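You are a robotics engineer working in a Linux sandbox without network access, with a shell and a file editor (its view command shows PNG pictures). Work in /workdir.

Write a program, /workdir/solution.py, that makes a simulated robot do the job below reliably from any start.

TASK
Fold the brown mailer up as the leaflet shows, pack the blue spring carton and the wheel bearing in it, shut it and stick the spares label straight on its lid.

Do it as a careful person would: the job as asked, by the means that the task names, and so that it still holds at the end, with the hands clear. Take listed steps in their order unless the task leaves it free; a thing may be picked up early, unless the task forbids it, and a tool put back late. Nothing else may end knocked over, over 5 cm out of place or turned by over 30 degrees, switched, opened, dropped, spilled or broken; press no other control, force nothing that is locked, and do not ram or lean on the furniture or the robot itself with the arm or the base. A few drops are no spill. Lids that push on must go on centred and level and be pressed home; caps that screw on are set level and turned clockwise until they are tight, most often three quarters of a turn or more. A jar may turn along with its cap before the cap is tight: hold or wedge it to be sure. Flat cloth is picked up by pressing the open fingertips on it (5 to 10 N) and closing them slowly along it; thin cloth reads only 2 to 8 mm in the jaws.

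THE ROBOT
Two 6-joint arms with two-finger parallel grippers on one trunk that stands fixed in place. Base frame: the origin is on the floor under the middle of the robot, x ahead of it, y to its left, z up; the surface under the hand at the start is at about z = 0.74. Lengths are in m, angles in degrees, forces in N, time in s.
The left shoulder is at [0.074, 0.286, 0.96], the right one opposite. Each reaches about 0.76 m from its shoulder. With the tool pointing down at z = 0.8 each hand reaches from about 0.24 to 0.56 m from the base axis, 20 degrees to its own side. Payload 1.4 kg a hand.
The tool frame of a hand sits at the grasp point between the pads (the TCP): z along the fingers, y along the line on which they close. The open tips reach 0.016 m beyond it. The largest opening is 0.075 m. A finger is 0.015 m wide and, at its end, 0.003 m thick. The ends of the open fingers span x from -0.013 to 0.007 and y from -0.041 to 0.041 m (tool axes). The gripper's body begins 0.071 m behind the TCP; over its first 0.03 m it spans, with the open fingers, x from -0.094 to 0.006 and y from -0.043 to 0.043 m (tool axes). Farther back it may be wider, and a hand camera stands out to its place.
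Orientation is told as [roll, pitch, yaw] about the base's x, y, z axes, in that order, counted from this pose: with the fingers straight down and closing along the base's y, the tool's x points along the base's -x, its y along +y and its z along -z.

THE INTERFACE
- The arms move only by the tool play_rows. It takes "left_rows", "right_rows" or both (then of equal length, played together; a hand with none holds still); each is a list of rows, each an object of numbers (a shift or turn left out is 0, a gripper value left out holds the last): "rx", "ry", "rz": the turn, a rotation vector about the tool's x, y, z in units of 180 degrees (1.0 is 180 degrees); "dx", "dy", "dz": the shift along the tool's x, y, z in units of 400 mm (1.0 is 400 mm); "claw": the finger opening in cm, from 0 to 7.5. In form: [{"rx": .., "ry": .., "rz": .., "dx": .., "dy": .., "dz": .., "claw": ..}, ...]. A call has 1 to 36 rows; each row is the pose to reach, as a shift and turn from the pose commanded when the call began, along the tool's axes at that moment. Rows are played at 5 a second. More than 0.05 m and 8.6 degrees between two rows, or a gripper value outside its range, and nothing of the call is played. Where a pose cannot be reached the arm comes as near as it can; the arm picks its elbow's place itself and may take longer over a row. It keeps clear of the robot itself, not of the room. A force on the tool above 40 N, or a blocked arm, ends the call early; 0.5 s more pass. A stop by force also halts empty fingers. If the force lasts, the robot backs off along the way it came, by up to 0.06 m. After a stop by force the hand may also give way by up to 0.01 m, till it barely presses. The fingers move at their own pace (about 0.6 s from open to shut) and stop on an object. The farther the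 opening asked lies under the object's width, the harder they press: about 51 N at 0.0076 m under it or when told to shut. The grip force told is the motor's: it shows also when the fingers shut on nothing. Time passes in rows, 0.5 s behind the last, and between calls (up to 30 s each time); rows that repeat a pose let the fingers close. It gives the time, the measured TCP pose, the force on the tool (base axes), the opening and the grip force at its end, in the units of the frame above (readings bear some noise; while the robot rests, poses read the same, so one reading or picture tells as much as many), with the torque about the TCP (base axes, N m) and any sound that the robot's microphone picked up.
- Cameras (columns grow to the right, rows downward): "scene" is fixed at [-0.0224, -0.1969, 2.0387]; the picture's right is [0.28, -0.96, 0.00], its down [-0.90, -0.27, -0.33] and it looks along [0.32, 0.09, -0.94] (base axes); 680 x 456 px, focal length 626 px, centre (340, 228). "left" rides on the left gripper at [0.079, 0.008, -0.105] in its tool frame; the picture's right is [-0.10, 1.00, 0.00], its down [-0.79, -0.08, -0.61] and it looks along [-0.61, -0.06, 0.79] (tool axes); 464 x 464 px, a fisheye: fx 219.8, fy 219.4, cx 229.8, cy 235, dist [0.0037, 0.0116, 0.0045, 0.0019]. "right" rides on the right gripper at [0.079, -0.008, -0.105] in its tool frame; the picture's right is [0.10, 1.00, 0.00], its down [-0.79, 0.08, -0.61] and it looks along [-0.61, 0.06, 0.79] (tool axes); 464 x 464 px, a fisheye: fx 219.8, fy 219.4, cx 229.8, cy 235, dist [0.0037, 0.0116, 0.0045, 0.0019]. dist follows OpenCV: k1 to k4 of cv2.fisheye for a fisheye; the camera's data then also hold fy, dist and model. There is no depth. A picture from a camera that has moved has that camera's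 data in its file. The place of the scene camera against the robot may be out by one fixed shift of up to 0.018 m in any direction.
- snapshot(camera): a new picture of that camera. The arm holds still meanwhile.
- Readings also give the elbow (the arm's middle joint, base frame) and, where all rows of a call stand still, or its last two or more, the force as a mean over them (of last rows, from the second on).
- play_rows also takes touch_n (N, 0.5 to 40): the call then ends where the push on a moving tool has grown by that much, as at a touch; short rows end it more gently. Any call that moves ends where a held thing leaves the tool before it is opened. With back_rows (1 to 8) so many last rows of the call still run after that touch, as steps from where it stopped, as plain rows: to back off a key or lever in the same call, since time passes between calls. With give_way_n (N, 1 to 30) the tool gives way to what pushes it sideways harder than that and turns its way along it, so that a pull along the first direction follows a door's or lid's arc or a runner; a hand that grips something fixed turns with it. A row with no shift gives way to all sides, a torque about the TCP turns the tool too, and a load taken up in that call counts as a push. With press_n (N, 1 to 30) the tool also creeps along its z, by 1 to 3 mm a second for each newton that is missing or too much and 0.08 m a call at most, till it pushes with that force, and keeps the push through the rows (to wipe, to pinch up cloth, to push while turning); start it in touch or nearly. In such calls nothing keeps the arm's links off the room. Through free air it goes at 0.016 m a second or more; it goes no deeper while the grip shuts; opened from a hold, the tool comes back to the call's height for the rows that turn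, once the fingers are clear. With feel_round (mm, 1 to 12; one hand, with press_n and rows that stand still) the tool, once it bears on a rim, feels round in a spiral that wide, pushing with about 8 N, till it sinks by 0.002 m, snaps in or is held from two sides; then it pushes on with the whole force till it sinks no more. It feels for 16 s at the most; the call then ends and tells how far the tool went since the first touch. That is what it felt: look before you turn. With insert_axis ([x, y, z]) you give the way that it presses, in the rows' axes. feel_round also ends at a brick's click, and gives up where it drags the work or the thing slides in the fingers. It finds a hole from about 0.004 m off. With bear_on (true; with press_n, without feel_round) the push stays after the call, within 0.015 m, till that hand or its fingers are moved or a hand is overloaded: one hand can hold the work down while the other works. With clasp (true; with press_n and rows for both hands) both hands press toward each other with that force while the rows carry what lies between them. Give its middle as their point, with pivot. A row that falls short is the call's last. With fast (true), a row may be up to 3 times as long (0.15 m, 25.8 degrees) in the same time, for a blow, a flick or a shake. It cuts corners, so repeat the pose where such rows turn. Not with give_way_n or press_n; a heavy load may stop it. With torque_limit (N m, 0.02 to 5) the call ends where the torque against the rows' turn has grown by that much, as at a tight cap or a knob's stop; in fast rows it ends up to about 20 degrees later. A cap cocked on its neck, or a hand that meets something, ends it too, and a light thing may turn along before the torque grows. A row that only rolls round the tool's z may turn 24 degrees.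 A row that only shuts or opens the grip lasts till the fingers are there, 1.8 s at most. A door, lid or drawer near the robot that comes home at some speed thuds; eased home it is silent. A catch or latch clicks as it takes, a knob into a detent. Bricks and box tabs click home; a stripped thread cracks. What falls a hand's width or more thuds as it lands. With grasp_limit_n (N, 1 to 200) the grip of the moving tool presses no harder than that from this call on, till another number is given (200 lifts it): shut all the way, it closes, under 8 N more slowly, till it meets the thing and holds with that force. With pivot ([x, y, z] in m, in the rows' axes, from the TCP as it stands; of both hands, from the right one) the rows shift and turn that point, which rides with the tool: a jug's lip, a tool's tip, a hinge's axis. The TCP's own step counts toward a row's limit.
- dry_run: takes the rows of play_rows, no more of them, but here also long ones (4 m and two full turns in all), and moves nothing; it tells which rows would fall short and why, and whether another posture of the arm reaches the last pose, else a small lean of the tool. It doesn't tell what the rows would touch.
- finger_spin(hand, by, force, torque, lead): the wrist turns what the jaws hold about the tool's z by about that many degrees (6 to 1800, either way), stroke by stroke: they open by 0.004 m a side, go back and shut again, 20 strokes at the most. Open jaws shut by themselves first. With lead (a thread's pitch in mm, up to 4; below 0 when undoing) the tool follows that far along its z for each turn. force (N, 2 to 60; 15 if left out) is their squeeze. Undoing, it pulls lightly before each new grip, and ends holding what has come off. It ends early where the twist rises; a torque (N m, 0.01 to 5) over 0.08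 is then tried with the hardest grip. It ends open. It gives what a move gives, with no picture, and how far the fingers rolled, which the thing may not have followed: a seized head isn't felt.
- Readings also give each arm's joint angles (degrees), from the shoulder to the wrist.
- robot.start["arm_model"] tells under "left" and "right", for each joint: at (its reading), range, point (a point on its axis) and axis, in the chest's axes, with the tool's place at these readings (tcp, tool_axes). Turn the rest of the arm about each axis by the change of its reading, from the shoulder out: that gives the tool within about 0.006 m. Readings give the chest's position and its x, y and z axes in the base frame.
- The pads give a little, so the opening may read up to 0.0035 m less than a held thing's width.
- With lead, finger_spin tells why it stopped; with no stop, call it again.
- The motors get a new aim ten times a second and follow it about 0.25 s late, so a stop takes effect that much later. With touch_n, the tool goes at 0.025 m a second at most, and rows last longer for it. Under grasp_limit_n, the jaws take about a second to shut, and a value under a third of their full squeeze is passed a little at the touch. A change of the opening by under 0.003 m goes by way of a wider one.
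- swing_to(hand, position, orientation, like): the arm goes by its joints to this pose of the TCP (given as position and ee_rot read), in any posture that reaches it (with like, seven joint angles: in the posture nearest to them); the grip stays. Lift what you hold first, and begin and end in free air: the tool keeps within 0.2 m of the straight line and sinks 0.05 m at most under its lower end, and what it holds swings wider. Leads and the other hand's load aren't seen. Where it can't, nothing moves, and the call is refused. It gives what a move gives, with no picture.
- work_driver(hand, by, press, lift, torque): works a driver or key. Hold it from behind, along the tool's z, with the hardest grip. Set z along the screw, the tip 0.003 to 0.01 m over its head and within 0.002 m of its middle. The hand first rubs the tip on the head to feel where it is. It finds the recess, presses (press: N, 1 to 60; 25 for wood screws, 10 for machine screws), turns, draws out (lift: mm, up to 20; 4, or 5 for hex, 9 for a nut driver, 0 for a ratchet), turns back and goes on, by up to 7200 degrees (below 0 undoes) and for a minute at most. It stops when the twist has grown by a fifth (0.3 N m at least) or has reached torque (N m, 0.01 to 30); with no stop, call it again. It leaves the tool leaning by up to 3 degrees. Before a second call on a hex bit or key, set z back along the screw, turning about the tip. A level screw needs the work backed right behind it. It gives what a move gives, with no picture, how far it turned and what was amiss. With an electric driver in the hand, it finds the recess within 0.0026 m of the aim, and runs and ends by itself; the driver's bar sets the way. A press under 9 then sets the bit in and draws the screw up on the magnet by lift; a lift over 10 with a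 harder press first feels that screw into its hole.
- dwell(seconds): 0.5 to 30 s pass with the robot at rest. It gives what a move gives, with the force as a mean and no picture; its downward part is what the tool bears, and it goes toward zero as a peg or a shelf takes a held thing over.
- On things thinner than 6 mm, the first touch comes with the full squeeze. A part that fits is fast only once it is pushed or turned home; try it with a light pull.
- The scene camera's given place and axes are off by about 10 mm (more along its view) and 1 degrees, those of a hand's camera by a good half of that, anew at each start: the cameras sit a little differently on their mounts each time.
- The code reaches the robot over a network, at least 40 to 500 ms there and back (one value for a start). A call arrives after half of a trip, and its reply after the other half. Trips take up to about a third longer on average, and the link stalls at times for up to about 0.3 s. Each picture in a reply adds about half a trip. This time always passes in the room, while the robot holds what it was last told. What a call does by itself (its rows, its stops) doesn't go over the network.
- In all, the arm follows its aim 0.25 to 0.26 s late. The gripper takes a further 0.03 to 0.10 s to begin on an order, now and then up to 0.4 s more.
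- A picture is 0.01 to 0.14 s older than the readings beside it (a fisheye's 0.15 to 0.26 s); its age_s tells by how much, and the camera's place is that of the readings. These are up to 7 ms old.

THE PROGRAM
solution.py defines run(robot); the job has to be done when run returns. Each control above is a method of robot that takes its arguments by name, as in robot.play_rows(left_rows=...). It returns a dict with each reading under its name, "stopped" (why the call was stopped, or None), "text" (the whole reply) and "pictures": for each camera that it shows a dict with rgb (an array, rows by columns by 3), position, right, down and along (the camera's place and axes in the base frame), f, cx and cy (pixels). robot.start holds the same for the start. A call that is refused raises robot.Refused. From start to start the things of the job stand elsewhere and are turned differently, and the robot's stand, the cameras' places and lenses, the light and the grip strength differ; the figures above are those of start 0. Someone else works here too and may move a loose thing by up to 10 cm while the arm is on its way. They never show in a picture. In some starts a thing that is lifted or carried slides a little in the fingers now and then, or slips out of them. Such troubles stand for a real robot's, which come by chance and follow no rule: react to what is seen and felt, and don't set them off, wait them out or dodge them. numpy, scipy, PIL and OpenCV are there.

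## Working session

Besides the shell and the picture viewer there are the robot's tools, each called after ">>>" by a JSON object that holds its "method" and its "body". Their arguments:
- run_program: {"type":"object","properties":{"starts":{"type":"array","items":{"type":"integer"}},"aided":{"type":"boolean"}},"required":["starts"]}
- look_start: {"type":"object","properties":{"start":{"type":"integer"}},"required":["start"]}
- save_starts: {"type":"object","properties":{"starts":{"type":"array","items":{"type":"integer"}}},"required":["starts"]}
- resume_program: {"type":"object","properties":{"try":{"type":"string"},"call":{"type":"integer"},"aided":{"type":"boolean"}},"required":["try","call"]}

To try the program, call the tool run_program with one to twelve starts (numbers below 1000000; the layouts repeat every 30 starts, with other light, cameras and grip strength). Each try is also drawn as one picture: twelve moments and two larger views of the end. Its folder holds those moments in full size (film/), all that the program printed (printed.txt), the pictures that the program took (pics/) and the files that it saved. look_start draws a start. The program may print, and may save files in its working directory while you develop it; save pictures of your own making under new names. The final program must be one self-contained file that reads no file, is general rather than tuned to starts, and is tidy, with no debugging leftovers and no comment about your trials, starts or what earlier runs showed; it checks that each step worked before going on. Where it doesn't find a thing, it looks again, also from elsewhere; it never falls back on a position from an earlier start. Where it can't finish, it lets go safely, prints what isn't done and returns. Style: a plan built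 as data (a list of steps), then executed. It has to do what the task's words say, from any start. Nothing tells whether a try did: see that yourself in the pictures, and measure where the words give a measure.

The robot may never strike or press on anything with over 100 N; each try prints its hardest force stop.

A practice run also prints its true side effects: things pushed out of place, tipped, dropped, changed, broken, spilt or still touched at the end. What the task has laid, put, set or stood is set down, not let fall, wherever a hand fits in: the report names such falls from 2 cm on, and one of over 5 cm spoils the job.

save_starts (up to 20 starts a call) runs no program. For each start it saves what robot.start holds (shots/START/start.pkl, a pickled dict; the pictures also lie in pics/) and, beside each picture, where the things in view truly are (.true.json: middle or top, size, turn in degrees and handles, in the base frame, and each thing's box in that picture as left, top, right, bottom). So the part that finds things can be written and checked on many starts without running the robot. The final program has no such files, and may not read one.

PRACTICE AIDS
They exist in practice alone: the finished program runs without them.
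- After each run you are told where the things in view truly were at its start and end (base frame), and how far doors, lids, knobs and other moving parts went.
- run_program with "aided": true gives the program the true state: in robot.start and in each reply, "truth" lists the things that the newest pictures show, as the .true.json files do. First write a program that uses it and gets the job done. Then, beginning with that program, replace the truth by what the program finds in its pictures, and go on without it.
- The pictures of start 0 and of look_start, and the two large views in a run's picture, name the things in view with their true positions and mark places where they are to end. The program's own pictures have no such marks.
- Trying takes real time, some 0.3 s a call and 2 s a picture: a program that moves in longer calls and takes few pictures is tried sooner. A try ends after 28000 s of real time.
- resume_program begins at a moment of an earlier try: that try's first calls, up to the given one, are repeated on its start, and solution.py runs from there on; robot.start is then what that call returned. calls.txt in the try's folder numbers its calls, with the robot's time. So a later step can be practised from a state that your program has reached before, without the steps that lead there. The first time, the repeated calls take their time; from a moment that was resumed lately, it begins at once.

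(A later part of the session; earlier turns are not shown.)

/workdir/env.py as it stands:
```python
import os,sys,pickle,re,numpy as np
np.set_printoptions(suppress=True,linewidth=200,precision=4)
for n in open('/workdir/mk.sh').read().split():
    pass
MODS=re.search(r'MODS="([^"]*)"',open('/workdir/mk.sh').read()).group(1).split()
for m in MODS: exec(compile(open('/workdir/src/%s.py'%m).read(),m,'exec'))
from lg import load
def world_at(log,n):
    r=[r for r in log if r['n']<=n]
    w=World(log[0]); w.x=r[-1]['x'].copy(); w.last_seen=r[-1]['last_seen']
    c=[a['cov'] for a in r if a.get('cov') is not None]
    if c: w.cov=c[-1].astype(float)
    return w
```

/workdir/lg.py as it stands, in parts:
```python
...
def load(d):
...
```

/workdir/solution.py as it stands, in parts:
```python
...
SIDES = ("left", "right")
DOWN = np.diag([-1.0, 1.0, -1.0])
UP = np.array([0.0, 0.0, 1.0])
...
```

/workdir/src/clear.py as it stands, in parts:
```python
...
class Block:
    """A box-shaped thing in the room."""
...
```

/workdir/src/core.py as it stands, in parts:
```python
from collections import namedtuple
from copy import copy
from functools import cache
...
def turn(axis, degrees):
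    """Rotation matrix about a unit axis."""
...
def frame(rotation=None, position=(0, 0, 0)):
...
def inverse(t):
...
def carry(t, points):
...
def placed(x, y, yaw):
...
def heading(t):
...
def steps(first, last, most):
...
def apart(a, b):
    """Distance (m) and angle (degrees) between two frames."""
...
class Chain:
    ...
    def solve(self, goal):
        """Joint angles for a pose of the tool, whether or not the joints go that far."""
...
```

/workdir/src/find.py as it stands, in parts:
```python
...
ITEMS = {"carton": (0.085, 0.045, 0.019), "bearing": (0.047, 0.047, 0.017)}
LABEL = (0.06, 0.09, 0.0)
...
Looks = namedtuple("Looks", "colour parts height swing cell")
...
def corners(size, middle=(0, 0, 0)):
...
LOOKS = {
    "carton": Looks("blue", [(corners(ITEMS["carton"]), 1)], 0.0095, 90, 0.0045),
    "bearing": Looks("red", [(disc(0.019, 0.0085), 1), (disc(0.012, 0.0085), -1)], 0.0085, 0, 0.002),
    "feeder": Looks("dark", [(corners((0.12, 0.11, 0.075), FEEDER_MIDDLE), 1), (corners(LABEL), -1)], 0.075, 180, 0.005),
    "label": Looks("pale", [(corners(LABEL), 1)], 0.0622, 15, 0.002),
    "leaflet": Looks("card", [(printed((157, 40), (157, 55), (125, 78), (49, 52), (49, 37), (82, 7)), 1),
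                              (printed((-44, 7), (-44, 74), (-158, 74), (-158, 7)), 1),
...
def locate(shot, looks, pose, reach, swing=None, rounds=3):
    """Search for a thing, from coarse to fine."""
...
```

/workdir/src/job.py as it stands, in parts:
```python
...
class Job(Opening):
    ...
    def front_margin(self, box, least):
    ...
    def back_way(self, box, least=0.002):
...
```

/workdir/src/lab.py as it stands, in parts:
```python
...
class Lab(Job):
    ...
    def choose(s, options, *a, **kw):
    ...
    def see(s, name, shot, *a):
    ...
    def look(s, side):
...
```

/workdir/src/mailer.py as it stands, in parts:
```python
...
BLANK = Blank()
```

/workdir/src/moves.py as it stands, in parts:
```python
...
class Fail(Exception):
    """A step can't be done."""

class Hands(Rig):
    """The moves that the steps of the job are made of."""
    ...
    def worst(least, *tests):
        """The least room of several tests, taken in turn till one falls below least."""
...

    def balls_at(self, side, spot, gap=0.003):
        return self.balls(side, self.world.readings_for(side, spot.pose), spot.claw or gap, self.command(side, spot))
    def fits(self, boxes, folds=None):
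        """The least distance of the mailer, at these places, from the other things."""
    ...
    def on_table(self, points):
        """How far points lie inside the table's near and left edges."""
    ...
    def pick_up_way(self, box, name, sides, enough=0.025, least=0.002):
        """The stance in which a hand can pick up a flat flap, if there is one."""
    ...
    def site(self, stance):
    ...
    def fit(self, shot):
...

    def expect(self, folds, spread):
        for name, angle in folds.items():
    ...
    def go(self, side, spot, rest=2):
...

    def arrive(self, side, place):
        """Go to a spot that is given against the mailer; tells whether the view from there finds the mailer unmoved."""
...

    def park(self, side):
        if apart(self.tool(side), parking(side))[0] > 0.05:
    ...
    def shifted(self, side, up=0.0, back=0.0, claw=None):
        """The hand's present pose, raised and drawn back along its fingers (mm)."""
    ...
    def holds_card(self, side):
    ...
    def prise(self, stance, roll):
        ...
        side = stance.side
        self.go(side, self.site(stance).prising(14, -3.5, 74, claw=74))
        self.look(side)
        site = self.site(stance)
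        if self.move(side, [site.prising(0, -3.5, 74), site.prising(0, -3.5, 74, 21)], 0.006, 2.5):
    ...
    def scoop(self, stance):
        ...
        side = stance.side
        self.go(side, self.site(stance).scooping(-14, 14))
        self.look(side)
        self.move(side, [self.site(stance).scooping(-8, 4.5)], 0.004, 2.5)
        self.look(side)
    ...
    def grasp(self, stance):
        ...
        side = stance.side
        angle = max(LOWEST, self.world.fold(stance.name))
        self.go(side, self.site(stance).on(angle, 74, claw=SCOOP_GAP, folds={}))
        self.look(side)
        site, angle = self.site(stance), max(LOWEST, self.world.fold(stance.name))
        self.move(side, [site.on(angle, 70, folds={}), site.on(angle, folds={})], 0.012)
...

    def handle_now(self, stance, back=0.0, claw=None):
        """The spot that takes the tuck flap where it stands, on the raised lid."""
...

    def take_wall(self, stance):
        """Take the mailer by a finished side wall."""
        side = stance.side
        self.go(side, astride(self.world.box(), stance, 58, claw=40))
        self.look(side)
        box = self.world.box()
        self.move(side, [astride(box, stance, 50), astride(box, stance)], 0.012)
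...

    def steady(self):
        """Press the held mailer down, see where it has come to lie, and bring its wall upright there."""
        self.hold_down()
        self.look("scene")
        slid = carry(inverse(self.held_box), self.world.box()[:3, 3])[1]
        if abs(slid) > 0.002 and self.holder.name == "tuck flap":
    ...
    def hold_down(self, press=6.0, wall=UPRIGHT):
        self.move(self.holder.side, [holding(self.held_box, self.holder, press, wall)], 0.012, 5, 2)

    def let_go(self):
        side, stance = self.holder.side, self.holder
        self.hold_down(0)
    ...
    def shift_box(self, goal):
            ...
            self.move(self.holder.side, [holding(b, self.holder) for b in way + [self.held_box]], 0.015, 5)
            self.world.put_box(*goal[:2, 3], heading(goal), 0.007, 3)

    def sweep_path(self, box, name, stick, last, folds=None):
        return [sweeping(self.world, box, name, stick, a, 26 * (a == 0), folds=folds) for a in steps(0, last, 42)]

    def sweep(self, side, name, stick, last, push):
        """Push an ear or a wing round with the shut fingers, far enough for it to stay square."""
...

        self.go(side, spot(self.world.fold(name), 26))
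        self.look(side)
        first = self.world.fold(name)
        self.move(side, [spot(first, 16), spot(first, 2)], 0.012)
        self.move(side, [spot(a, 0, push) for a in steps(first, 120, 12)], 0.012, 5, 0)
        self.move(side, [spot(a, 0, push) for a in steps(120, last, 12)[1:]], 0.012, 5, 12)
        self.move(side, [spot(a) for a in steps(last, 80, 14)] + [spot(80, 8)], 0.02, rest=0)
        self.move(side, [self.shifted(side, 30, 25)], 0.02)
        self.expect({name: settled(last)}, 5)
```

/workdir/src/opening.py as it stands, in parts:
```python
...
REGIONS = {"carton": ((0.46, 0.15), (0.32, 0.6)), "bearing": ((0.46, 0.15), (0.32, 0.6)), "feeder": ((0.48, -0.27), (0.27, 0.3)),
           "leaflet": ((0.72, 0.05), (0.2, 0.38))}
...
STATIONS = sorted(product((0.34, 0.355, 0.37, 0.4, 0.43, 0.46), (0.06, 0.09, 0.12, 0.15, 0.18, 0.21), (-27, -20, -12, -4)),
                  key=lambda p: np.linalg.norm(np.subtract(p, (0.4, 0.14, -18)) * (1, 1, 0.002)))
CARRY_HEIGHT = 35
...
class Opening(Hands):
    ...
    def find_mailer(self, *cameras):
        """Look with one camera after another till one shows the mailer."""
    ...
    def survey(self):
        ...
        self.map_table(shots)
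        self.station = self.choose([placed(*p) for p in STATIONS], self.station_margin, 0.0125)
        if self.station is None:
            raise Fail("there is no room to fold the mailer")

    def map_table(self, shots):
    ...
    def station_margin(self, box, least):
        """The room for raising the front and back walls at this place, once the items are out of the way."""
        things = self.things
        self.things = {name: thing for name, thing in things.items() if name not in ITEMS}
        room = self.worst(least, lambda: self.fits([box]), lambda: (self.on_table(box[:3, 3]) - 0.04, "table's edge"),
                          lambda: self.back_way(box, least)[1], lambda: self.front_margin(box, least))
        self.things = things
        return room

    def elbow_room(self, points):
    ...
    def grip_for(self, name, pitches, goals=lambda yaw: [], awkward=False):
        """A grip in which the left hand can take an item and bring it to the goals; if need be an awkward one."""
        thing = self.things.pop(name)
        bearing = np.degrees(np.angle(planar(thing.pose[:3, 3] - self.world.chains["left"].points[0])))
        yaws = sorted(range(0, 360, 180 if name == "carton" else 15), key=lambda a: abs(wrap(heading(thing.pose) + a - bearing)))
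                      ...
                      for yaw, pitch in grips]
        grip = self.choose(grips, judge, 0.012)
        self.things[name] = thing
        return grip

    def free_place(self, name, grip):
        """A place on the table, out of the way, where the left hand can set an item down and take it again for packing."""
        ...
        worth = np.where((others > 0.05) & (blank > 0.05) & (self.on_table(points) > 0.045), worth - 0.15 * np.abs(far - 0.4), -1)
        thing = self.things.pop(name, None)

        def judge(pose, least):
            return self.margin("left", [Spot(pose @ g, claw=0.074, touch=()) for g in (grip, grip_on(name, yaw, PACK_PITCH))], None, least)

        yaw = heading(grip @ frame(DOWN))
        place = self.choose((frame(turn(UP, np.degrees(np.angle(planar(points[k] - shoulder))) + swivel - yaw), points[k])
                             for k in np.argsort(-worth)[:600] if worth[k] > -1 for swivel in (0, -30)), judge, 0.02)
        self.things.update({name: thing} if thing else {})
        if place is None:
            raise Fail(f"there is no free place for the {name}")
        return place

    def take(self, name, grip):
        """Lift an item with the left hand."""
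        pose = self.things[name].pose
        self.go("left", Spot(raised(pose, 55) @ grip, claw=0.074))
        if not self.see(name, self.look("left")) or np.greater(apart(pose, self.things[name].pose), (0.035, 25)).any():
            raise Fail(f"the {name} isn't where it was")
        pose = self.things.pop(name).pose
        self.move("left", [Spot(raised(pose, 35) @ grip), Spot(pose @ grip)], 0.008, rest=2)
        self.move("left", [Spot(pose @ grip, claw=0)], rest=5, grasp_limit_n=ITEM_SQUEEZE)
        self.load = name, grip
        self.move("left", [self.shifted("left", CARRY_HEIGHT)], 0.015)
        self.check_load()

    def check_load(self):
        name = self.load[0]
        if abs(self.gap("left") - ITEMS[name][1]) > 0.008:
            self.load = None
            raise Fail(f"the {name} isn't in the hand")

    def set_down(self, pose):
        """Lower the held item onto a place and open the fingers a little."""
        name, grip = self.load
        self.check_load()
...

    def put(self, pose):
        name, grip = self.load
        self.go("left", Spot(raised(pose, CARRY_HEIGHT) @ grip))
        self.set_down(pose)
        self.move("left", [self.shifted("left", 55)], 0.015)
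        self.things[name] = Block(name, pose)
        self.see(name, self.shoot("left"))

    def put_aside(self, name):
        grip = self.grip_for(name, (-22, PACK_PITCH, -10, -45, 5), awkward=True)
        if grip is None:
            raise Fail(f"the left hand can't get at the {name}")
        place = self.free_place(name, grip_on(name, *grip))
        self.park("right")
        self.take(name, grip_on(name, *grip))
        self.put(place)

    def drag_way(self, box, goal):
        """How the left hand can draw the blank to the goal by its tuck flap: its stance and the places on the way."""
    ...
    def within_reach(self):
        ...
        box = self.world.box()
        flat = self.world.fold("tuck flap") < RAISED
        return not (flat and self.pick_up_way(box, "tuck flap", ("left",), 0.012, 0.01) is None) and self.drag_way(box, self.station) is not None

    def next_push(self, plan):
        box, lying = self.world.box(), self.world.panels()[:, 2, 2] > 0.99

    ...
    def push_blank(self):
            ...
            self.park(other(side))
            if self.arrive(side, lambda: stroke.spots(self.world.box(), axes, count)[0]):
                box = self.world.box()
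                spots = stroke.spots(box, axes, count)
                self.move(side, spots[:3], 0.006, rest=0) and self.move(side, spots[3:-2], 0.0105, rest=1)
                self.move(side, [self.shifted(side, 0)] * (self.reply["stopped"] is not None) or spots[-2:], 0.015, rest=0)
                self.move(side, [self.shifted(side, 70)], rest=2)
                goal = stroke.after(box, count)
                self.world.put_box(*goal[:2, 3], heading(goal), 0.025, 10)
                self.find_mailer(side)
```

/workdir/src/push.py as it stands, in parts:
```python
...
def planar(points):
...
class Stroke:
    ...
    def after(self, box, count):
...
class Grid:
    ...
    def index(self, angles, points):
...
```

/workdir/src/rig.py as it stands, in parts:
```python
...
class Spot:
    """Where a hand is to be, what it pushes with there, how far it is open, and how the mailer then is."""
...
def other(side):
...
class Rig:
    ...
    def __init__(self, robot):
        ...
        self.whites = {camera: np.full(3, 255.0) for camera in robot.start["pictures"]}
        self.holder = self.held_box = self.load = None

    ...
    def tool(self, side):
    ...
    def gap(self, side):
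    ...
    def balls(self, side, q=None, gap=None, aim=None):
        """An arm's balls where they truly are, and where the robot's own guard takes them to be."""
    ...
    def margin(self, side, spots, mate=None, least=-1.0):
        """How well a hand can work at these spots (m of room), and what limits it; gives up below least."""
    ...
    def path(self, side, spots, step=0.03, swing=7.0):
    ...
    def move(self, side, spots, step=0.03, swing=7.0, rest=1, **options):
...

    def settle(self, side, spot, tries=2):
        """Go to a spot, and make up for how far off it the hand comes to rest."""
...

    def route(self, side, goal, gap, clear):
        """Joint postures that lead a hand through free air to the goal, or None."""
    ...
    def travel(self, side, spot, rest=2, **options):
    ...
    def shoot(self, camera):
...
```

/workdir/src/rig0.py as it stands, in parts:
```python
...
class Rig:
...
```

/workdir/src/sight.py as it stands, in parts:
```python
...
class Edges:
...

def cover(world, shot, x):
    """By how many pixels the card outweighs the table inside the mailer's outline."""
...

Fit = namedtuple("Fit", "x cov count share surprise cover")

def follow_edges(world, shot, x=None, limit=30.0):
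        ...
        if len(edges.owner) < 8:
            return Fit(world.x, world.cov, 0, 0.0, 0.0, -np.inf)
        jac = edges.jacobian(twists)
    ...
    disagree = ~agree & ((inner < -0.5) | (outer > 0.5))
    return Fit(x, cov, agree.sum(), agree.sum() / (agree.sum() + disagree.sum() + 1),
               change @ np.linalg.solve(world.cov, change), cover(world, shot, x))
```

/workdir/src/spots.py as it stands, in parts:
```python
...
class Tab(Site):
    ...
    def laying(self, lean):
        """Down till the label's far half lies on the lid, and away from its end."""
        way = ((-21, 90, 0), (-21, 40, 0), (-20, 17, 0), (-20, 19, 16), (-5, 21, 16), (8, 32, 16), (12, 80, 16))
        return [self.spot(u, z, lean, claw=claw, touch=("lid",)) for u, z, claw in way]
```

View /workdir/v/a.png

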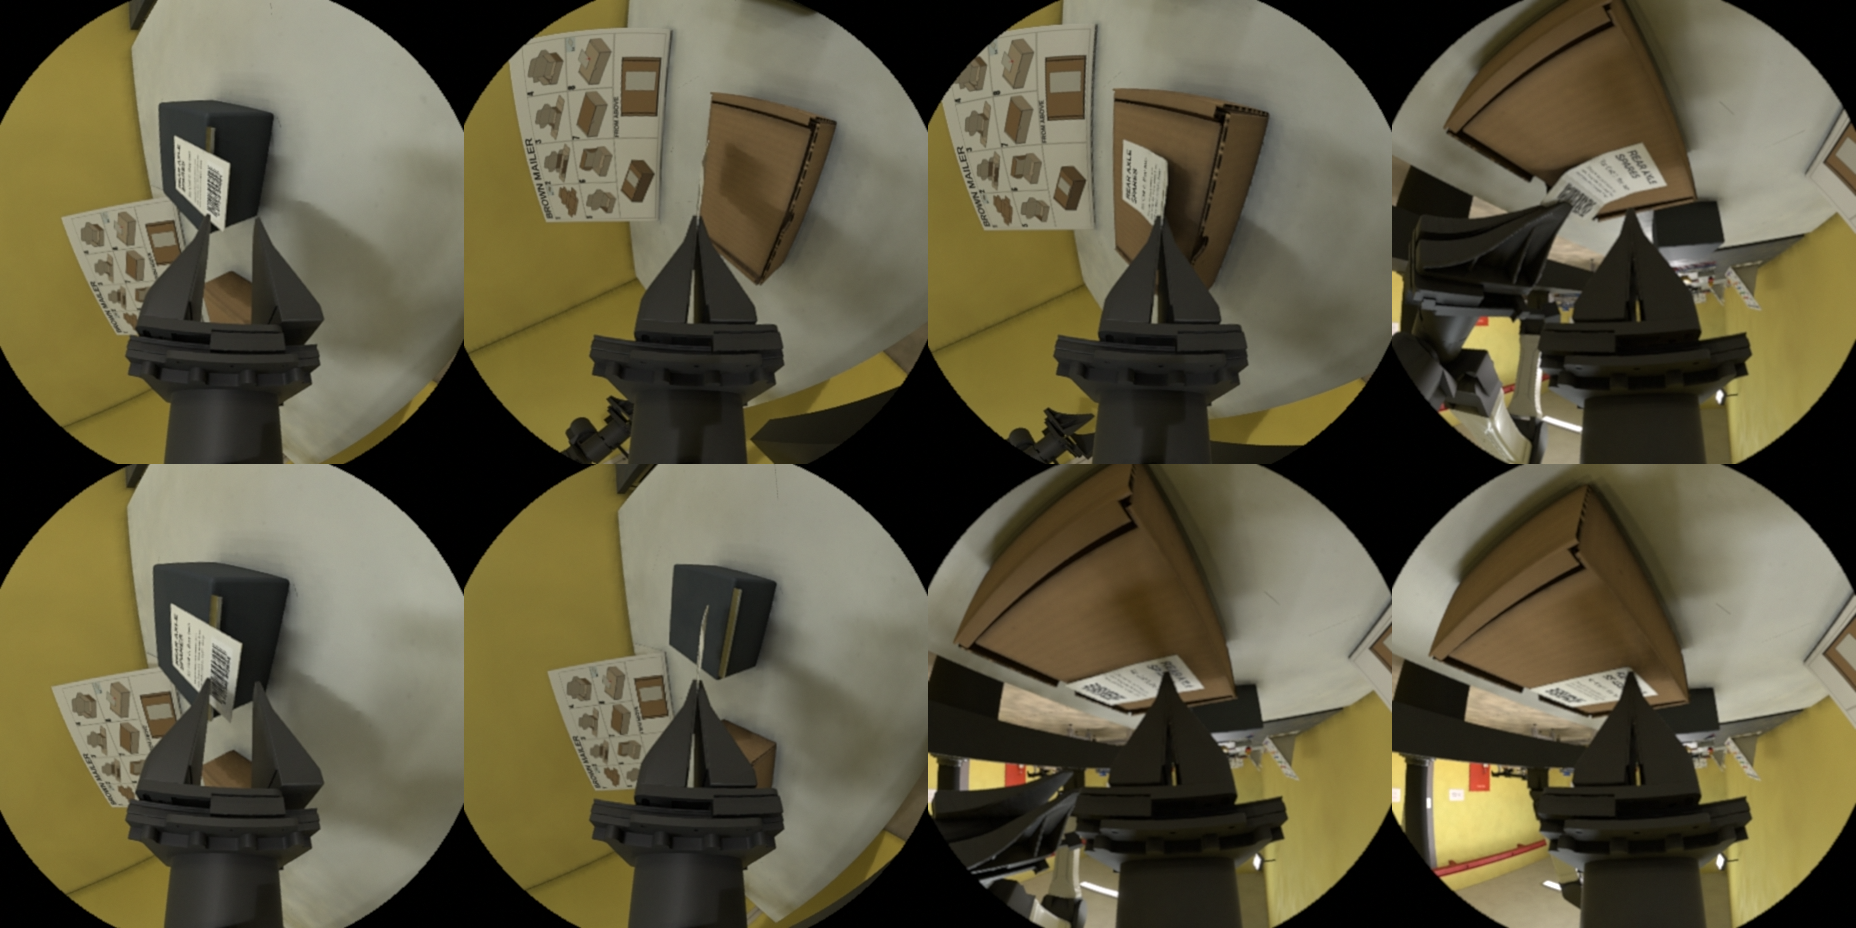

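```bash
cd /workdir && cat > v/t26.py <<'E'
import sys; sys.path.insert(0,'/workdir'); sys.path.insert(0,'/workdir/v')
from rs import *
from t24 import shot
run='039_start5'; D={d['n']:d for d in load(run)}
def tl(n): t=[t for t in D[n]['truth'] if t['name']=='spares label'][0]; return np.array(t['centre']),t['yaw']
x,sh=shot(run,323); sh.white=np.array([170,168,145.]); c,yaw=tl(323); print(c,yaw)
for k in ('feeder','label'):
    f=locate(sh,LOOKS[k],frame(turn(UP,yaw+4),c+(.01,.006,0)),.03,10); print(k,((f.pose[:3,3]-c)*1000).round(1),heading(f.pose)-yaw,f.score,f.agreement)
far=Looks('pale',[(corners(LABEL),0),(corners((.06,.045,0),(0,.0225,0)),1)],.0622,8,.002)
for n in (333,335,343,365,369):
    x,sh=shot(run,n); 
    if n!=369: sh.white=np.array([170,168,145.])
    c,yaw=tl(n); b=x.world.box()
    for k in (far,LOOKS['label']):
        f=locate(sh,k,b@frame(None,LABEL_PLACE),.025,10); print(n,sh.camera,((inverse(b)[:3,:3]@(f.pose[:3,3]-c))*1000).round(1),'%.1f %.2f %.2f'%(heading(f.pose)-yaw,f.score,f.agreement))
E
python v/t26.py
```

```text
[ 0.414 -0.232  0.815] -107.0
feeder [ 1.2 -1.   0. ] -0.8864124134055373 0.8065395 0.9003414
label [-4.6 -0.4  0. ] -0.5399701268245707 0.13998127 0.16534714
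333 right [-0.3 -3.1 -9.7] 0.3 0.84 0.98
333 right [-0.4 -1.4 -9.7] -0.0 0.65 0.85
335 left [-0.8 -4.  -9.7] -0.2 0.62 0.73
335 left [-1.4  3.9 -9.7] -2.8 0.59 0.69
343 left [-4.8  0.7  2.3] -0.8 0.52 0.75
343 left [-5.   1.5  2.3] -1.0 0.60 0.79
365 left [-6.7  3.2  2.3] -3.4 0.51 0.77
365 left [-6.6  5.   2.3] -4.6 0.61 0.83
369 scene [-0.9 -0.8  2.3] -0.6 0.82 0.96
369 scene [-0.9 -0.5  2.3] -0.4 0.82 0.97
```

```bash
cd /workdir && mkdir -p old && cp -r src old/src_1600 && python - <<'E'
from sub import sub
import re
def cut(mod,a,b,new):
    s=open(f'src/{mod}.py').read(); i=s.index(a); j=s.index(b,i) if b else len(s); open(f'src/{mod}.py','w').write(s[:i]+new+s[j:])

# ---- sight
cut('sight','def cover(','Fit = ','''def silhouette(shot, panels):
    """The pixels that the mailer covers."""
    local = carry(inverse(shot.pose), BLANK.rim(panels))
    pixels = np.round(np.clip(shot.pixels(local), -500, 1200) * 4).astype(np.int32)
    outline = np.zeros(shot.light.shape, "f4")
    for k in range(len(BLANK.names)):
        rim = pixels[(BLANK.owner == k) & (local[:, 2] > 0)]
        if len(rim) > 2:
            cv2.fillPoly(outline, [rim], 1, shift=2)
    return outline


''')
sub('sight','"x cov count share surprise cover"','"x cov count share surprise"')
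sub('sight','0, 0.0, 0.0, -np.inf)','0, 0.0, 0.0)')
sub('sight','''    return Fit(x, cov, agree.sum(), agree.sum() / (agree.sum() + disagree.sum() + 1),
               change @ np.linalg.solve(world.cov, change), cover(world, shot, x))''','''    share = agree.sum() / (agree.sum() + disagree.sum() + 1)
    return Fit(x, cov, agree.sum(), share, change @ np.linalg.solve(world.cov, change))''')
sub('find','''    "label": Looks("pale", [(corners(LABEL), 1)], 0.0622, 15, 0.002),
''','''    "label": Looks("pale", [(corners(LABEL), 1)], 0.0622, 30, 0.002),
    "label's far half": Looks("pale", [(corners(LABEL), 0), (corners((0.06, 0.045, 0), (0, 0.0225, 0)), 1)], 0.0622, 25, 0.002),
''')

# ---- rig
cut('rig','    def settle(','    def route(','''    def trace(self, side, spots, lead=(0, 0, 0)):
        """Go through spots one by one, aiming ahead by a lead that grows with how far the hand falls short."""
        for spot in spots:
            ahead = copy(spot)
            ahead.pose = frame(None, lead) @ spot.pose
            self.move(side, [ahead], 0.006, 3, 2)
            lead = np.clip(lead + 0.6 * (carry(spot.pose, spot.point) - carry(self.tool(side), spot.point)), -0.01, 0.01)
        return lead

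''')
sub('rig','self.holder = self.held_box = self.load = None','self.holder = self.held_box = self.load = self.station = self.label = None\n        self.finished = set()')

# ---- moves
sub('moves','''class Hands(Rig):''','''def need(thing, trouble):
    if thing is None:
        raise Fail(trouble)
    return thing


class Hands(Rig):''')
sub('moves','''    def expect(self''','''    def inspect(self, camera, *names):
        """Look at the mailer, and take these panels to stand at other angles where that suits the picture clearly better."""
        shot = self.look(camera)
        evidence = shot.evidence("card")

        def gain(angle):
            change = (silhouette(shot, self.world.supposing(None, {name: angle})) - outline) * evidence
            return change.sum() - 0.5 * np.abs(change).sum()

        for name in names:
            outline = silhouette(shot, self.world.panels())
            best = max((a for a in range(0, 106, 7) if abs(a - self.world.fold(name)) > 10), key=gain)
            if gain(best) > (25 if camera == "scene" else 150):
                self.world.put_fold(name, best, 8)
                self.fit(shot)
        return shot

    def expect(self''')
cut('moves','    def arrive(','    def park(','''    def arrive(self, side, place, thing=None):
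        """Go to a spot that is given against the mailer or another thing, and see from there that it hasn't moved."""
        spot = place()
        self.go(side, spot)
        if thing is None:
            self.find_mailer(side)
        elif not self.see(thing, self.look(side)):
            raise Fail(f"the {thing} isn't where it was")
        if np.greater(apart(place().pose, spot.pose), (0.028, 15)).any() or apart(self.tool(side), spot.pose)[0] > 0.045:
            raise Fail(f"the {thing or 'mailer'} has moved")

''')
sub('moves','''        self.go(side, self.site(stance).prising(14, -3.5, 74, claw=74))
        self.look(side)
''','''        self.arrive(side, lambda: self.site(stance).prising(14, -3.5, 74, claw=74))
''')
sub('moves','''        self.go(side, self.site(stance).scooping(-14, 14))
        self.look(side)
''','''        self.arrive(side, lambda: self.site(stance).scooping(-14, 14))
''')
sub('moves','''        angle = max(LOWEST, self.world.fold(stance.name))
        self.go(side, self.site(stance).on(angle, 74, claw=SCOOP_GAP, folds={}))
        self.look(side)
''','''        self.arrive(side, lambda: self.site(stance).on(max(LOWEST, self.world.fold(stance.name)), 74, claw=SCOOP_GAP, folds={}))
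''')
cut('moves','    def handle_now(','    def take_wall(','''    def handle_now(self, stance, lowest, back=0.0, claw=None):
        """The spot that takes the tuck flap where it stands on the lid, the fingers being turned up at least so far."""
        wall, lid, flap = map(self.world.fold, ("back wall", "lid", "tuck flap"))
        return handle(self.world.box(), stance, wall, lag=max(flap, lowest - wall - lid), lid=lid, back=back, claw=claw, flap=flap)

    def seize(self, stance, lowest):
        """Take the tuck flap on the lifted lid."""
        side = stance.side
        self.arrive(side, lambda: self.handle_now(stance, lowest, 55, 50))
        self.move(side, [self.handle_now(stance, lowest, 45), self.handle_now(stance, lowest)], 0.012)
        self.move(side, [self.handle_now(stance, lowest, claw=0)], rest=4, grasp_limit_n=200)
        if not self.holds_card(side):
            raise Fail(f"the {side} hand missed the tuck flap")
        self.holder, self.held_box = stance, self.world.box()

    def take_handle(self, stance):
        """Take the tuck flap and hold the back wall upright by it."""
        self.seize(stance, 105)
        first = self.handle_now(stance, 105)
        first.force = -5 * UP
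        self.move(stance.side, [first], rest=1)
        self.world.loosen_box(0.006, 1.5)
        self.expect({"back wall": UPRIGHT, "lid": 0, "tuck flap": stance.lag}, 3)

''')
sub('moves','''        self.go(side, astride(self.world.box(), stance, 58, claw=40))
        self.look(side)
''','''        self.arrive(side, lambda: astride(self.world.box(), stance, 58, claw=40))
''')
sub('moves','''    def steady(self):''','''    def hold(self, stance):
        """See to it that the mailer is held down by this hand and panel."""
        if self.holder and self.holder[:2] != stance[:2]:
            self.let_go()
        if not self.holder:
            if self.margin(stance.side, [holding(self.world.box(), stance)], self.balls(other(stance.side)))[1] == "other arm":
                self.park(other(stance.side))
            {"tuck flap": self.take_handle, "front wall": self.grasp}.get(stance.name, self.take_wall)(stance)
            self.steady()

    def steady(self):''')
sub('moves','''        self.hold_down()
        self.look("scene")
''','''        self.hold_down()
        self.find_mailer()
''')
sub('moves','''        self.move(self.holder.side, [holding(self.held_box, self.holder, press, wall)], 0.012, 5, 2)
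''','''        self.move(self.holder.side, [holding(self.held_box, self.holder, press, wall)], 0.012, 5, 2)
        if press and self.gap(self.holder.side) < 0.001:
            raise Fail("the mailer has slipped from the fingers")
''')
sub('moves','''            self.world.put_box(*goal[:2, 3], heading(goal), 0.007, 3)
''','''            self.world.put_box(*goal[:2, 3], heading(goal), 0.007, 3)
            self.steady()
''')
sub('moves','''    def sweep(self, side, name, stick, last, push):''','''    def sweep(self, side, name, stick, last, push, nudges=0):''')
sub('moves','''        self.go(side, spot(self.world.fold(name), 26))
        self.look(side)
''','''        self.arrive(side, lambda: spot(self.world.fold(name), 26))
''')
sub('moves','''        self.move(side, [spot(a, 0, push) for a in steps(120, last, 12)[1:]], 0.012, 5, 12)
''','''        self.move(side, [spot(a, 0, push) for a in steps(120, last, 12)[1:]], 0.012, 5, 0 if nudges else 12)
        self.trace(side, [spot(last, 0, push)] * nudges)
''')
sub('moves','''        self.expect({name: settled(last)}, 5)
''','''        self.expect({name: settled(last)}, 5)
        self.world.loosen_box(0.003, 1.5)
        self.inspect(side, name)
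''')

# ---- opening
sub('opening','''        self.station = self.choose([placed(*p) for p in STATIONS], self.station_margin, 0.0125)
        if self.station is None:
            raise Fail("there is no room to fold the mailer")
''','''        self.station = need(self.choose([placed(*p) for p in STATIONS], self.station_margin, 0.0125), "there is no room to fold")

    def has_station(self):
        return self.station is not None

    def review(self):
        """See again where everything is and how the mailer's free panels stand."""
        locked = [name for side in SIDES if side in self.finished for name in side_panels(side)]
        self.world.loosen_box(0.005, 2)
        self.find_mailer()
        shot = self.inspect("scene", *(name for name in BLANK.names[1:] if name not in locked))
        for name in REGIONS:
            if name in self.things:
                self.see(name, shot)
            elif name not in self.finished and not self.load:
                self.search(name, [shot])
''')
sub('opening','''        things = self.things
        self.things = {name: thing for name, thing in things.items() if name not in ITEMS}
        room = self.worst(least, lambda: self.fits([box]), lambda: (self.on_table(box[:3, 3]) - 0.04, "table's edge"),
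                          lambda: self.back_way(box, least)[1], lambda: self.front_margin(box, least))
        self.things = things
        return room
''','''        with self.without(*ITEMS):
            return self.worst(least, lambda: self.fits([box]), lambda: (self.on_table(box[:3, 3]) - 0.04, "table's edge"),
                              lambda: self.back_way(box, least)[1], lambda: self.front_margin(box, least))

    def is_at_station(self):
        box = self.world.box()
        near = np.less(apart(box, self.station), (0.03, 10)).all()
        return self.world.fold("back wall") > RAISED or (near and self.station_margin(box, 0.002)[0] > 0.002)
''')
sub('moves','''    def balls_at(self''','''    @contextmanager
    def without(self, *names):
        """Leave these things out of account for a while."""
        things = self.things
        self.things = {name: thing for name, thing in things.items() if name not in names}
        try:
            yield
        finally:
            self.things = things

    def balls_at(self''')
sub('core','from copy import copy','from contextlib import contextmanager, suppress\nfrom copy import copy')
sub('opening','''        thing = self.things.pop(name)
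        bearing''','''        thing = self.things[name]
        bearing''')
sub('opening','''        grip = self.choose(grips, judge, 0.012)
        self.things[name] = thing
        return grip
''','''        with self.without(name):
            return self.choose(grips, judge, 0.012)
''')
cut('opening','''        thing = self.things.pop(name, None)
''','    def check_load(','''
        def judge(pose, least):
            return self.margin("left", [Spot(pose @ g, claw=0.074, touch=()) for g in (grip, grip_on(name, yaw, PACK_PITCH))], None, least)

        yaw = heading(grip @ frame(DOWN))
        places = (frame(turn(UP, np.degrees(np.angle(planar(points[k] - shoulder))) + swivel - yaw), points[k])
                  for k in np.argsort(-worth)[:600] if worth[k] > -1 for swivel in (0, -30))
        with self.without(name):
            return need(self.choose(places, judge, 0.02), f"there is no free place for the {name}")

    def take(self, name, grip):
        """Lift an item with the left hand."""
        self.arrive("left", lambda: Spot(raised(self.things[name].pose, 55) @ grip, claw=0.074), name)
        pose = self.things.pop(name).pose
        self.move("left", [Spot(raised(pose, 35) @ grip), Spot(pose @ grip)], 0.008, rest=2)
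        self.move("left", [Spot(pose @ grip, claw=0)], rest=5, grasp_limit_n=ITEM_SQUEEZE)
        self.load = name, grip
        self.move("left", [self.shifted("left", CARRY_HEIGHT)], 0.015)
        self.check_load()

    def bring(self, pose):
        """Carry the held item to a pose, and see there how it sits in the fingers."""
        name, grip = self.load
        arrived = self.travel("left", Spot(pose @ grip))
        self.check_load()
        if not arrived:
            raise Fail(f"the {name} can't be brought to its place")
        shot = self.look("left")
        found = locate(shot, LOOKS[name], self.tool("left") @ inverse(grip), 0.025, 20)
        if found.agreement > 0.75 and found.score > 0.35:
            self.load = name, inverse(found.pose) @ self.tool("left")

''')
cut('opening','    def put(self','    def drag_way(','''    def put(self, pose):
        name = self.load[0]
        self.bring(raised(pose, CARRY_HEIGHT))
        self.set_down(pose)
        self.move("left", [self.shifted("left", 55)], 0.015)
        self.things[name] = Block(name, pose)
        self.see(name, self.shoot("left"))

    def put_aside(self, name):
        grip = need(self.grip_for(name, (-22, PACK_PITCH, -10, -45, 5), awkward=True), f"the left hand can't get at the {name}")
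        place = self.free_place(name, grip_on(name, *grip))
        self.park("right")
        self.take(name, grip_on(name, *grip))
        self.put(place)

''')
sub('opening','''        flat = self.world.fold("tuck flap") < RAISED
        return not (flat and self.pick_up_way(box, "tuck flap", ("left",), 0.012, 0.01) is None) and self.drag_way(box, self.station) is not None
''','''        flat = self.world.fold("tuck flap") < RAISED
        if flat and self.pick_up_way(box, "tuck flap", ("left",), 0.012, 0.01) is None:
            return False
        return self.is_at_station() or self.drag_way(box, self.station) is not None
''')
cut('opening','            if self.arrive(side, lambda: stroke',None,'''            self.arrive(side, lambda: stroke.spots(self.world.box(), axes, count)[0])
            box = self.world.box()
            spots = stroke.spots(box, axes, count)
            if self.move(side, spots[:3], 0.006, rest=0) and self.move(side, spots[3:-2], 0.0105):
                self.move(side, spots[-2:], 0.015, rest=0)
            self.move(side, [self.shifted(side, 70)], rest=2)
            goal = stroke.after(box, count)
            self.world.put_box(*goal[:2, 3], heading(goal), 0.025, 10)
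            self.find_mailer(side)
''')
sub('spots','''way = ((-21, 90, 0), (-21, 40, 0), (-20, 17, 0), (-20, 19, 16), (-5, 21, 16), (8, 32, 16), (12, 80, 16))''','''way = ((-21, 90, 0), (-21, 40, 0), (-20, 17, 0), (-20, 19, 16), (-5, 21, 16), (8, 32, 16), (12, 80, 16))''')
E
grep -n "self.table\b" src/*.py | head
```

```text
(no output)
```

```bash
cd /workdir && cat mk.sh && wc -l src/*.py && cat src/core.py
```

```text
MODS="core tips mailer world sight find clear rig spots push moves opening job lab"
cd /workdir; for m in $MODS "$@"; do cat src/$m.py; done > solution.py; python -m py_compile solution.py
    62 src/clear.py
   232 src/core.py
    64 src/exp.py
    91 src/find.py
    54 src/flat0.py
   355 src/job.py
   139 src/lab.py
   112 src/mailer.py
   305 src/moves.py
   203 src/moves0.py
   279 src/opening.py
   177 src/push.py
     1 src/res.py
   224 src/rig.py
    50 src/rig0.py
   157 src/sight.py
   253 src/spots.py
    46 src/tips.py
   156 src/world.py
    51 src/x0.py
    28 src/x1.py
    15 src/x10.py
    40 src/x11.py
    63 src/x12.py
    70 src/x13.py
    64 src/x14.py
    51 src/x15.py
    21 src/x16.py
    33 src/x17.py
    28 src/x2.py
    54 src/x3.py
    74 src/x4.py
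    41 src/x5.py
    63 src/x6.py
    23 src/x7.py
    24 src/x8.py
    30 src/x9.py
    39 src/y1.py
     3 src/y2.py
     6 src/y3.py
     6 src/y4.py
    11 src/z1.py
     5 src/z2.py
  3803 total
from collections import namedtuple
from contextlib import contextmanager, suppress
from copy import copy
from functools import cache
from itertools import chain, product

import cv2
import numpy as np
from scipy.ndimage import gaussian_filter, grey_closing, map_coordinates
from scipy.spatial import ConvexHull
from scipy.spatial.distance import cdist
from scipy.spatial.transform import Rotation

SIDES = ("left", "right")
DOWN = np.diag([-1.0, 1.0, -1.0])
UP = np.array([0.0, 0.0, 1.0])
TABLE = 0.74
TIP = 0.016


# ---------------------------------------------------------------- geometry

def unit(v):
    v = np.asarray(v, float)
    return v / np.linalg.norm(v)


def turn(axis, degrees):
    """Rotation matrix about a unit axis."""
    x, y, z = axis
    k = np.array([[0, -z, y], [z, 0, -x], [-y, x, 0]])
    a = np.radians(degrees)
    return np.eye(3) + np.sin(a) * k + (1 - np.cos(a)) * k @ k


def attitude(yaw=0.0, pitch=0.0, roll=0.0):
    """Tool axes for angles counted from the fingers-down pose."""
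    return turn((0, 0, 1), yaw) @ turn((0, 1, 0), pitch) @ turn((1, 0, 0), roll) @ DOWN


def frame(rotation=None, position=(0, 0, 0)):
    t = np.eye(4)
    if rotation is not None:
        t[:3, :3] = rotation
    t[:3, 3] = position
    return t


def inverse(t):
    return frame(t[:3, :3].T, -t[:3, :3].T @ t[:3, 3])


def carry(t, points):
    return np.asarray(points, float) @ t[:3, :3].T + t[:3, 3]


def about(axis, point, degrees):
    r = turn(axis, degrees)
    return frame(r, np.asarray(point) - r @ point)


def placed(x, y, yaw):
    return frame(turn(UP, yaw), (x, y, TABLE))


def heading(t):
    return np.degrees(np.arctan2(t[1, 0], t[0, 0]))


def cos_sin(degrees):
    return np.cos(np.radians(degrees)), np.sin(np.radians(degrees))


def steps(first, last, most):
    return np.linspace(first, last, int(np.ceil(abs(last - first) / most)) + 1)


def rotvec(rotation):
    return Rotation.from_matrix(rotation).as_rotvec()


def nudge(v):
    """Frame of a shift v[:3] and a rotation vector v[3:]."""
    return frame(Rotation.from_rotvec(v[3:6]).as_matrix(), v[:3])


def blend(a, b, share):
    w = rotvec(a[:3, :3].T @ b[:3, :3])
    return frame(a[:3, :3] @ Rotation.from_rotvec(w * share).as_matrix(),
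                 a[:3, 3] + share * (b[:3, 3] - a[:3, 3]))


def apart(a, b):
    """Distance (m) and angle (degrees) between two frames."""
    return (np.linalg.norm(a[:3, 3] - b[:3, 3]),
            np.degrees(np.linalg.norm(rotvec(a[:3, :3].T @ b[:3, :3]))))


def wrap(degrees):
    return (degrees + 180.0) % 360.0 - 180.0


# -------------------------------------------------------------- kinematics

def tool_reading(reply, side):
    roll, pitch, yaw = reply[side + "_ee_rot"]
    return frame(attitude(yaw, pitch, roll), reply[side + "_position"])


class Chain:
    """One arm's six joints, from the model that the robot gives at the start."""

    def __init__(self, start, side):
        model = start["arm_model"][side]
        keep = [i for i, a in enumerate(model["axis"]) if np.linalg.norm(a) > 0.5]
        self.keep = keep
        self.at = np.array(model["at"])[keep]
        self.limits = np.array(model["range"])[keep]
        self.axes = [unit(model["axis"][i]) for i in keep]
        chest = np.array(start["chest position"])
        self.points = [np.array(model["point"][i]) + chest for i in keep]
        u, _, v = np.linalg.svd(np.array(model["tool_axes"]).T)
        self.tool = frame(u @ v, np.array(model["tcp"]) + chest)
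        wrist = self.points[5] + self.axes[5] * ((self.points[4] - self.points[5]) @ self.axes[5])
        self.wrist = carry(inverse(self.tool), wrist)
        out = unit((wrist - self.points[0]) * (1, 1, 0))
        plane = np.array([((p - self.points[0]) @ out, p[2]) for p in (*self.points[1:4], wrist)])
        self.shoulder, self.lengths = plane[0], np.linalg.norm(np.diff(plane, axis=0), axis=1)
        self.zero = self.angles(self.tool)
        self.senses = np.sign(wrap(self.angles(self.forward(self.at + 2.0)) - self.zero))

    def links(self, q):
        t, out = np.eye(4), []
        for axis, point, angle in zip(self.axes, self.points, q - self.at):
            t = t @ about(axis, point, angle)
            out.append(t)
        return out

    def forward(self, q):
        return self.links(q)[-1] @ self.tool

    def jacobian(self, q):
        links = self.links(q)
        tool = links[-1] @ self.tool
        axes = np.array([t[:3, :3] @ a for t, a in zip(links, self.axes)])
        points = np.array([carry(t, p) for t, p in zip(links, self.points)])
        return tool, np.hstack([np.cross(axes, tool[:3, 3] - points), axes]).T

    def weight_torque(self, q):
        """The torque of the arm's own weight about each joint (N m)."""
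        links = self.links(q)
        points = np.array([carry(t, p) for t, p in zip(links, self.points)])
        axes = np.array([t[:3, :3] @ a for t, a in zip(links, self.axes)])
        centres = np.array([points[0], *(points[1:4] + points[2:5]) / 2, points[5],
                            carry(links[-1] @ self.tool, (-0.04, 0, -0.085))])
        masses = np.array([0.0, 1.47, 0.98, 0.47, 0.4, 0.55])
        moments = np.cumsum((centres * masses[:, None])[::-1], 0)[::-1]
        levers = moments - points * np.cumsum(masses[::-1])[::-1, None]
        return -9.81 * (levers[:, 1] * axes[:, 0] - levers[:, 0] * axes[:, 1])

    def angles(self, tool):
        """The six angles that make up a posture, each from a zero of its own (degrees)."""
        wrist = carry(tool, self.wrist)
        bearing = np.arctan2(*(wrist - self.points[0])[1::-1])
        out = np.array([np.cos(bearing), np.sin(bearing), 0.0])
        across, fingers = np.cross(UP, out), tool[:3, 2]
        dip = np.arctan2(-fingers[2], fingers @ out)
        upper, fore, last = self.lengths
        reach = (wrist - self.points[0]) @ out - self.shoulder[0] - last * np.cos(dip)
        rise = wrist[2] - self.shoulder[1] + last * np.sin(dip)
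        bend = np.arccos(np.clip((reach ** 2 + rise ** 2 - upper ** 2 - fore ** 2) / (2 * upper * fore), -1, 1))
        lift = -np.arctan2(rise, reach) - np.arctan2(fore * np.sin(bend), upper + fore * np.cos(bend))
        swivel = np.sin(dip) * out + np.cos(dip) * UP
        roll = np.arctan2(swivel @ tool[:3, 1], -swivel @ tool[:3, 0])
        return np.degrees([bearing, lift, bend, dip - lift - bend, np.arcsin(fingers @ across), roll])

    def solve(self, goal):
        """Joint angles for a pose of the tool, whether or not the joints go that far."""
        return self.at + self.senses * wrap(self.angles(goal) - self.zero)

    def slack(self, q):
        """By how many degrees each joint keeps off its nearer end."""
        return np.minimum(q - self.limits[:, 0], self.limits[:, 1] - q)

    def spare(self, q):
        """How much farther the arm would reach if its elbow were straight (m)."""
        bend = self.zero[2] + self.senses[2] * (q[2] - self.at[2])
        return self.lengths[:2].sum() * (1 - np.cos(np.radians(bend) / 2))


# ----------------------------------------------------------------- cameras

class View:
    """A picture with its lens and its place."""

    def __init__(self, data):
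        self.rgb = np.asarray(data["rgb"])
        u, _, v = np.linalg.svd(np.array([data["right"], data["down"], data["along"]], float).T)
        self.pose = frame(u @ v, data["position"])
        self.f = np.array([data["f"], data.get("fy", data["f"])], float)
        self.centre = np.array([data["cx"], data["cy"]], float)
        self.dist = np.array(data["dist"], float) if "dist" in data else None

    def bend(self, angle):
        k, a = self.dist, angle * angle
        return angle * (1 + a * (k[0] + a * (k[1] + a * (k[2] + a * k[3]))))

    def pixels(self, local):
        """Pixels of points given in the camera's own frame."""
        if self.dist is None:
            return local[..., :2] / np.maximum(local[..., 2:], 1e-6) * self.f + self.centre
        r = np.linalg.norm(local[..., :2], axis=-1, keepdims=True) + 1e-12
        return local[..., :2] / r * self.bend(np.arctan2(r, local[..., 2:])) * self.f + self.centre

    def project(self, points):
        return self.pixels(carry(inverse(self.pose), points))

    def rays(self, pixels):
        """Unit rays, in the camera's own frame."""
        xy = (np.asarray(pixels, float) - self.centre) / self.f
        r = np.linalg.norm(xy, axis=-1, keepdims=True) + 1e-12
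        if self.dist is None:
            angle = np.arctan(r)
        else:
            angle = np.minimum(r, 1.6)
            for _ in range(8):
                angle -= 0.8 * (self.bend(angle) - np.minimum(r, 1.6))
        return np.concatenate([xy / r * np.sin(angle), np.cos(angle)], -1)

    def onto(self, pixels, height):
        rays = self.rays(pixels) @ self.pose[:3, :3].T
        return self.pose[:3, 3] + rays * ((height - self.pose[2, 3]) / rays[..., 2:])
```

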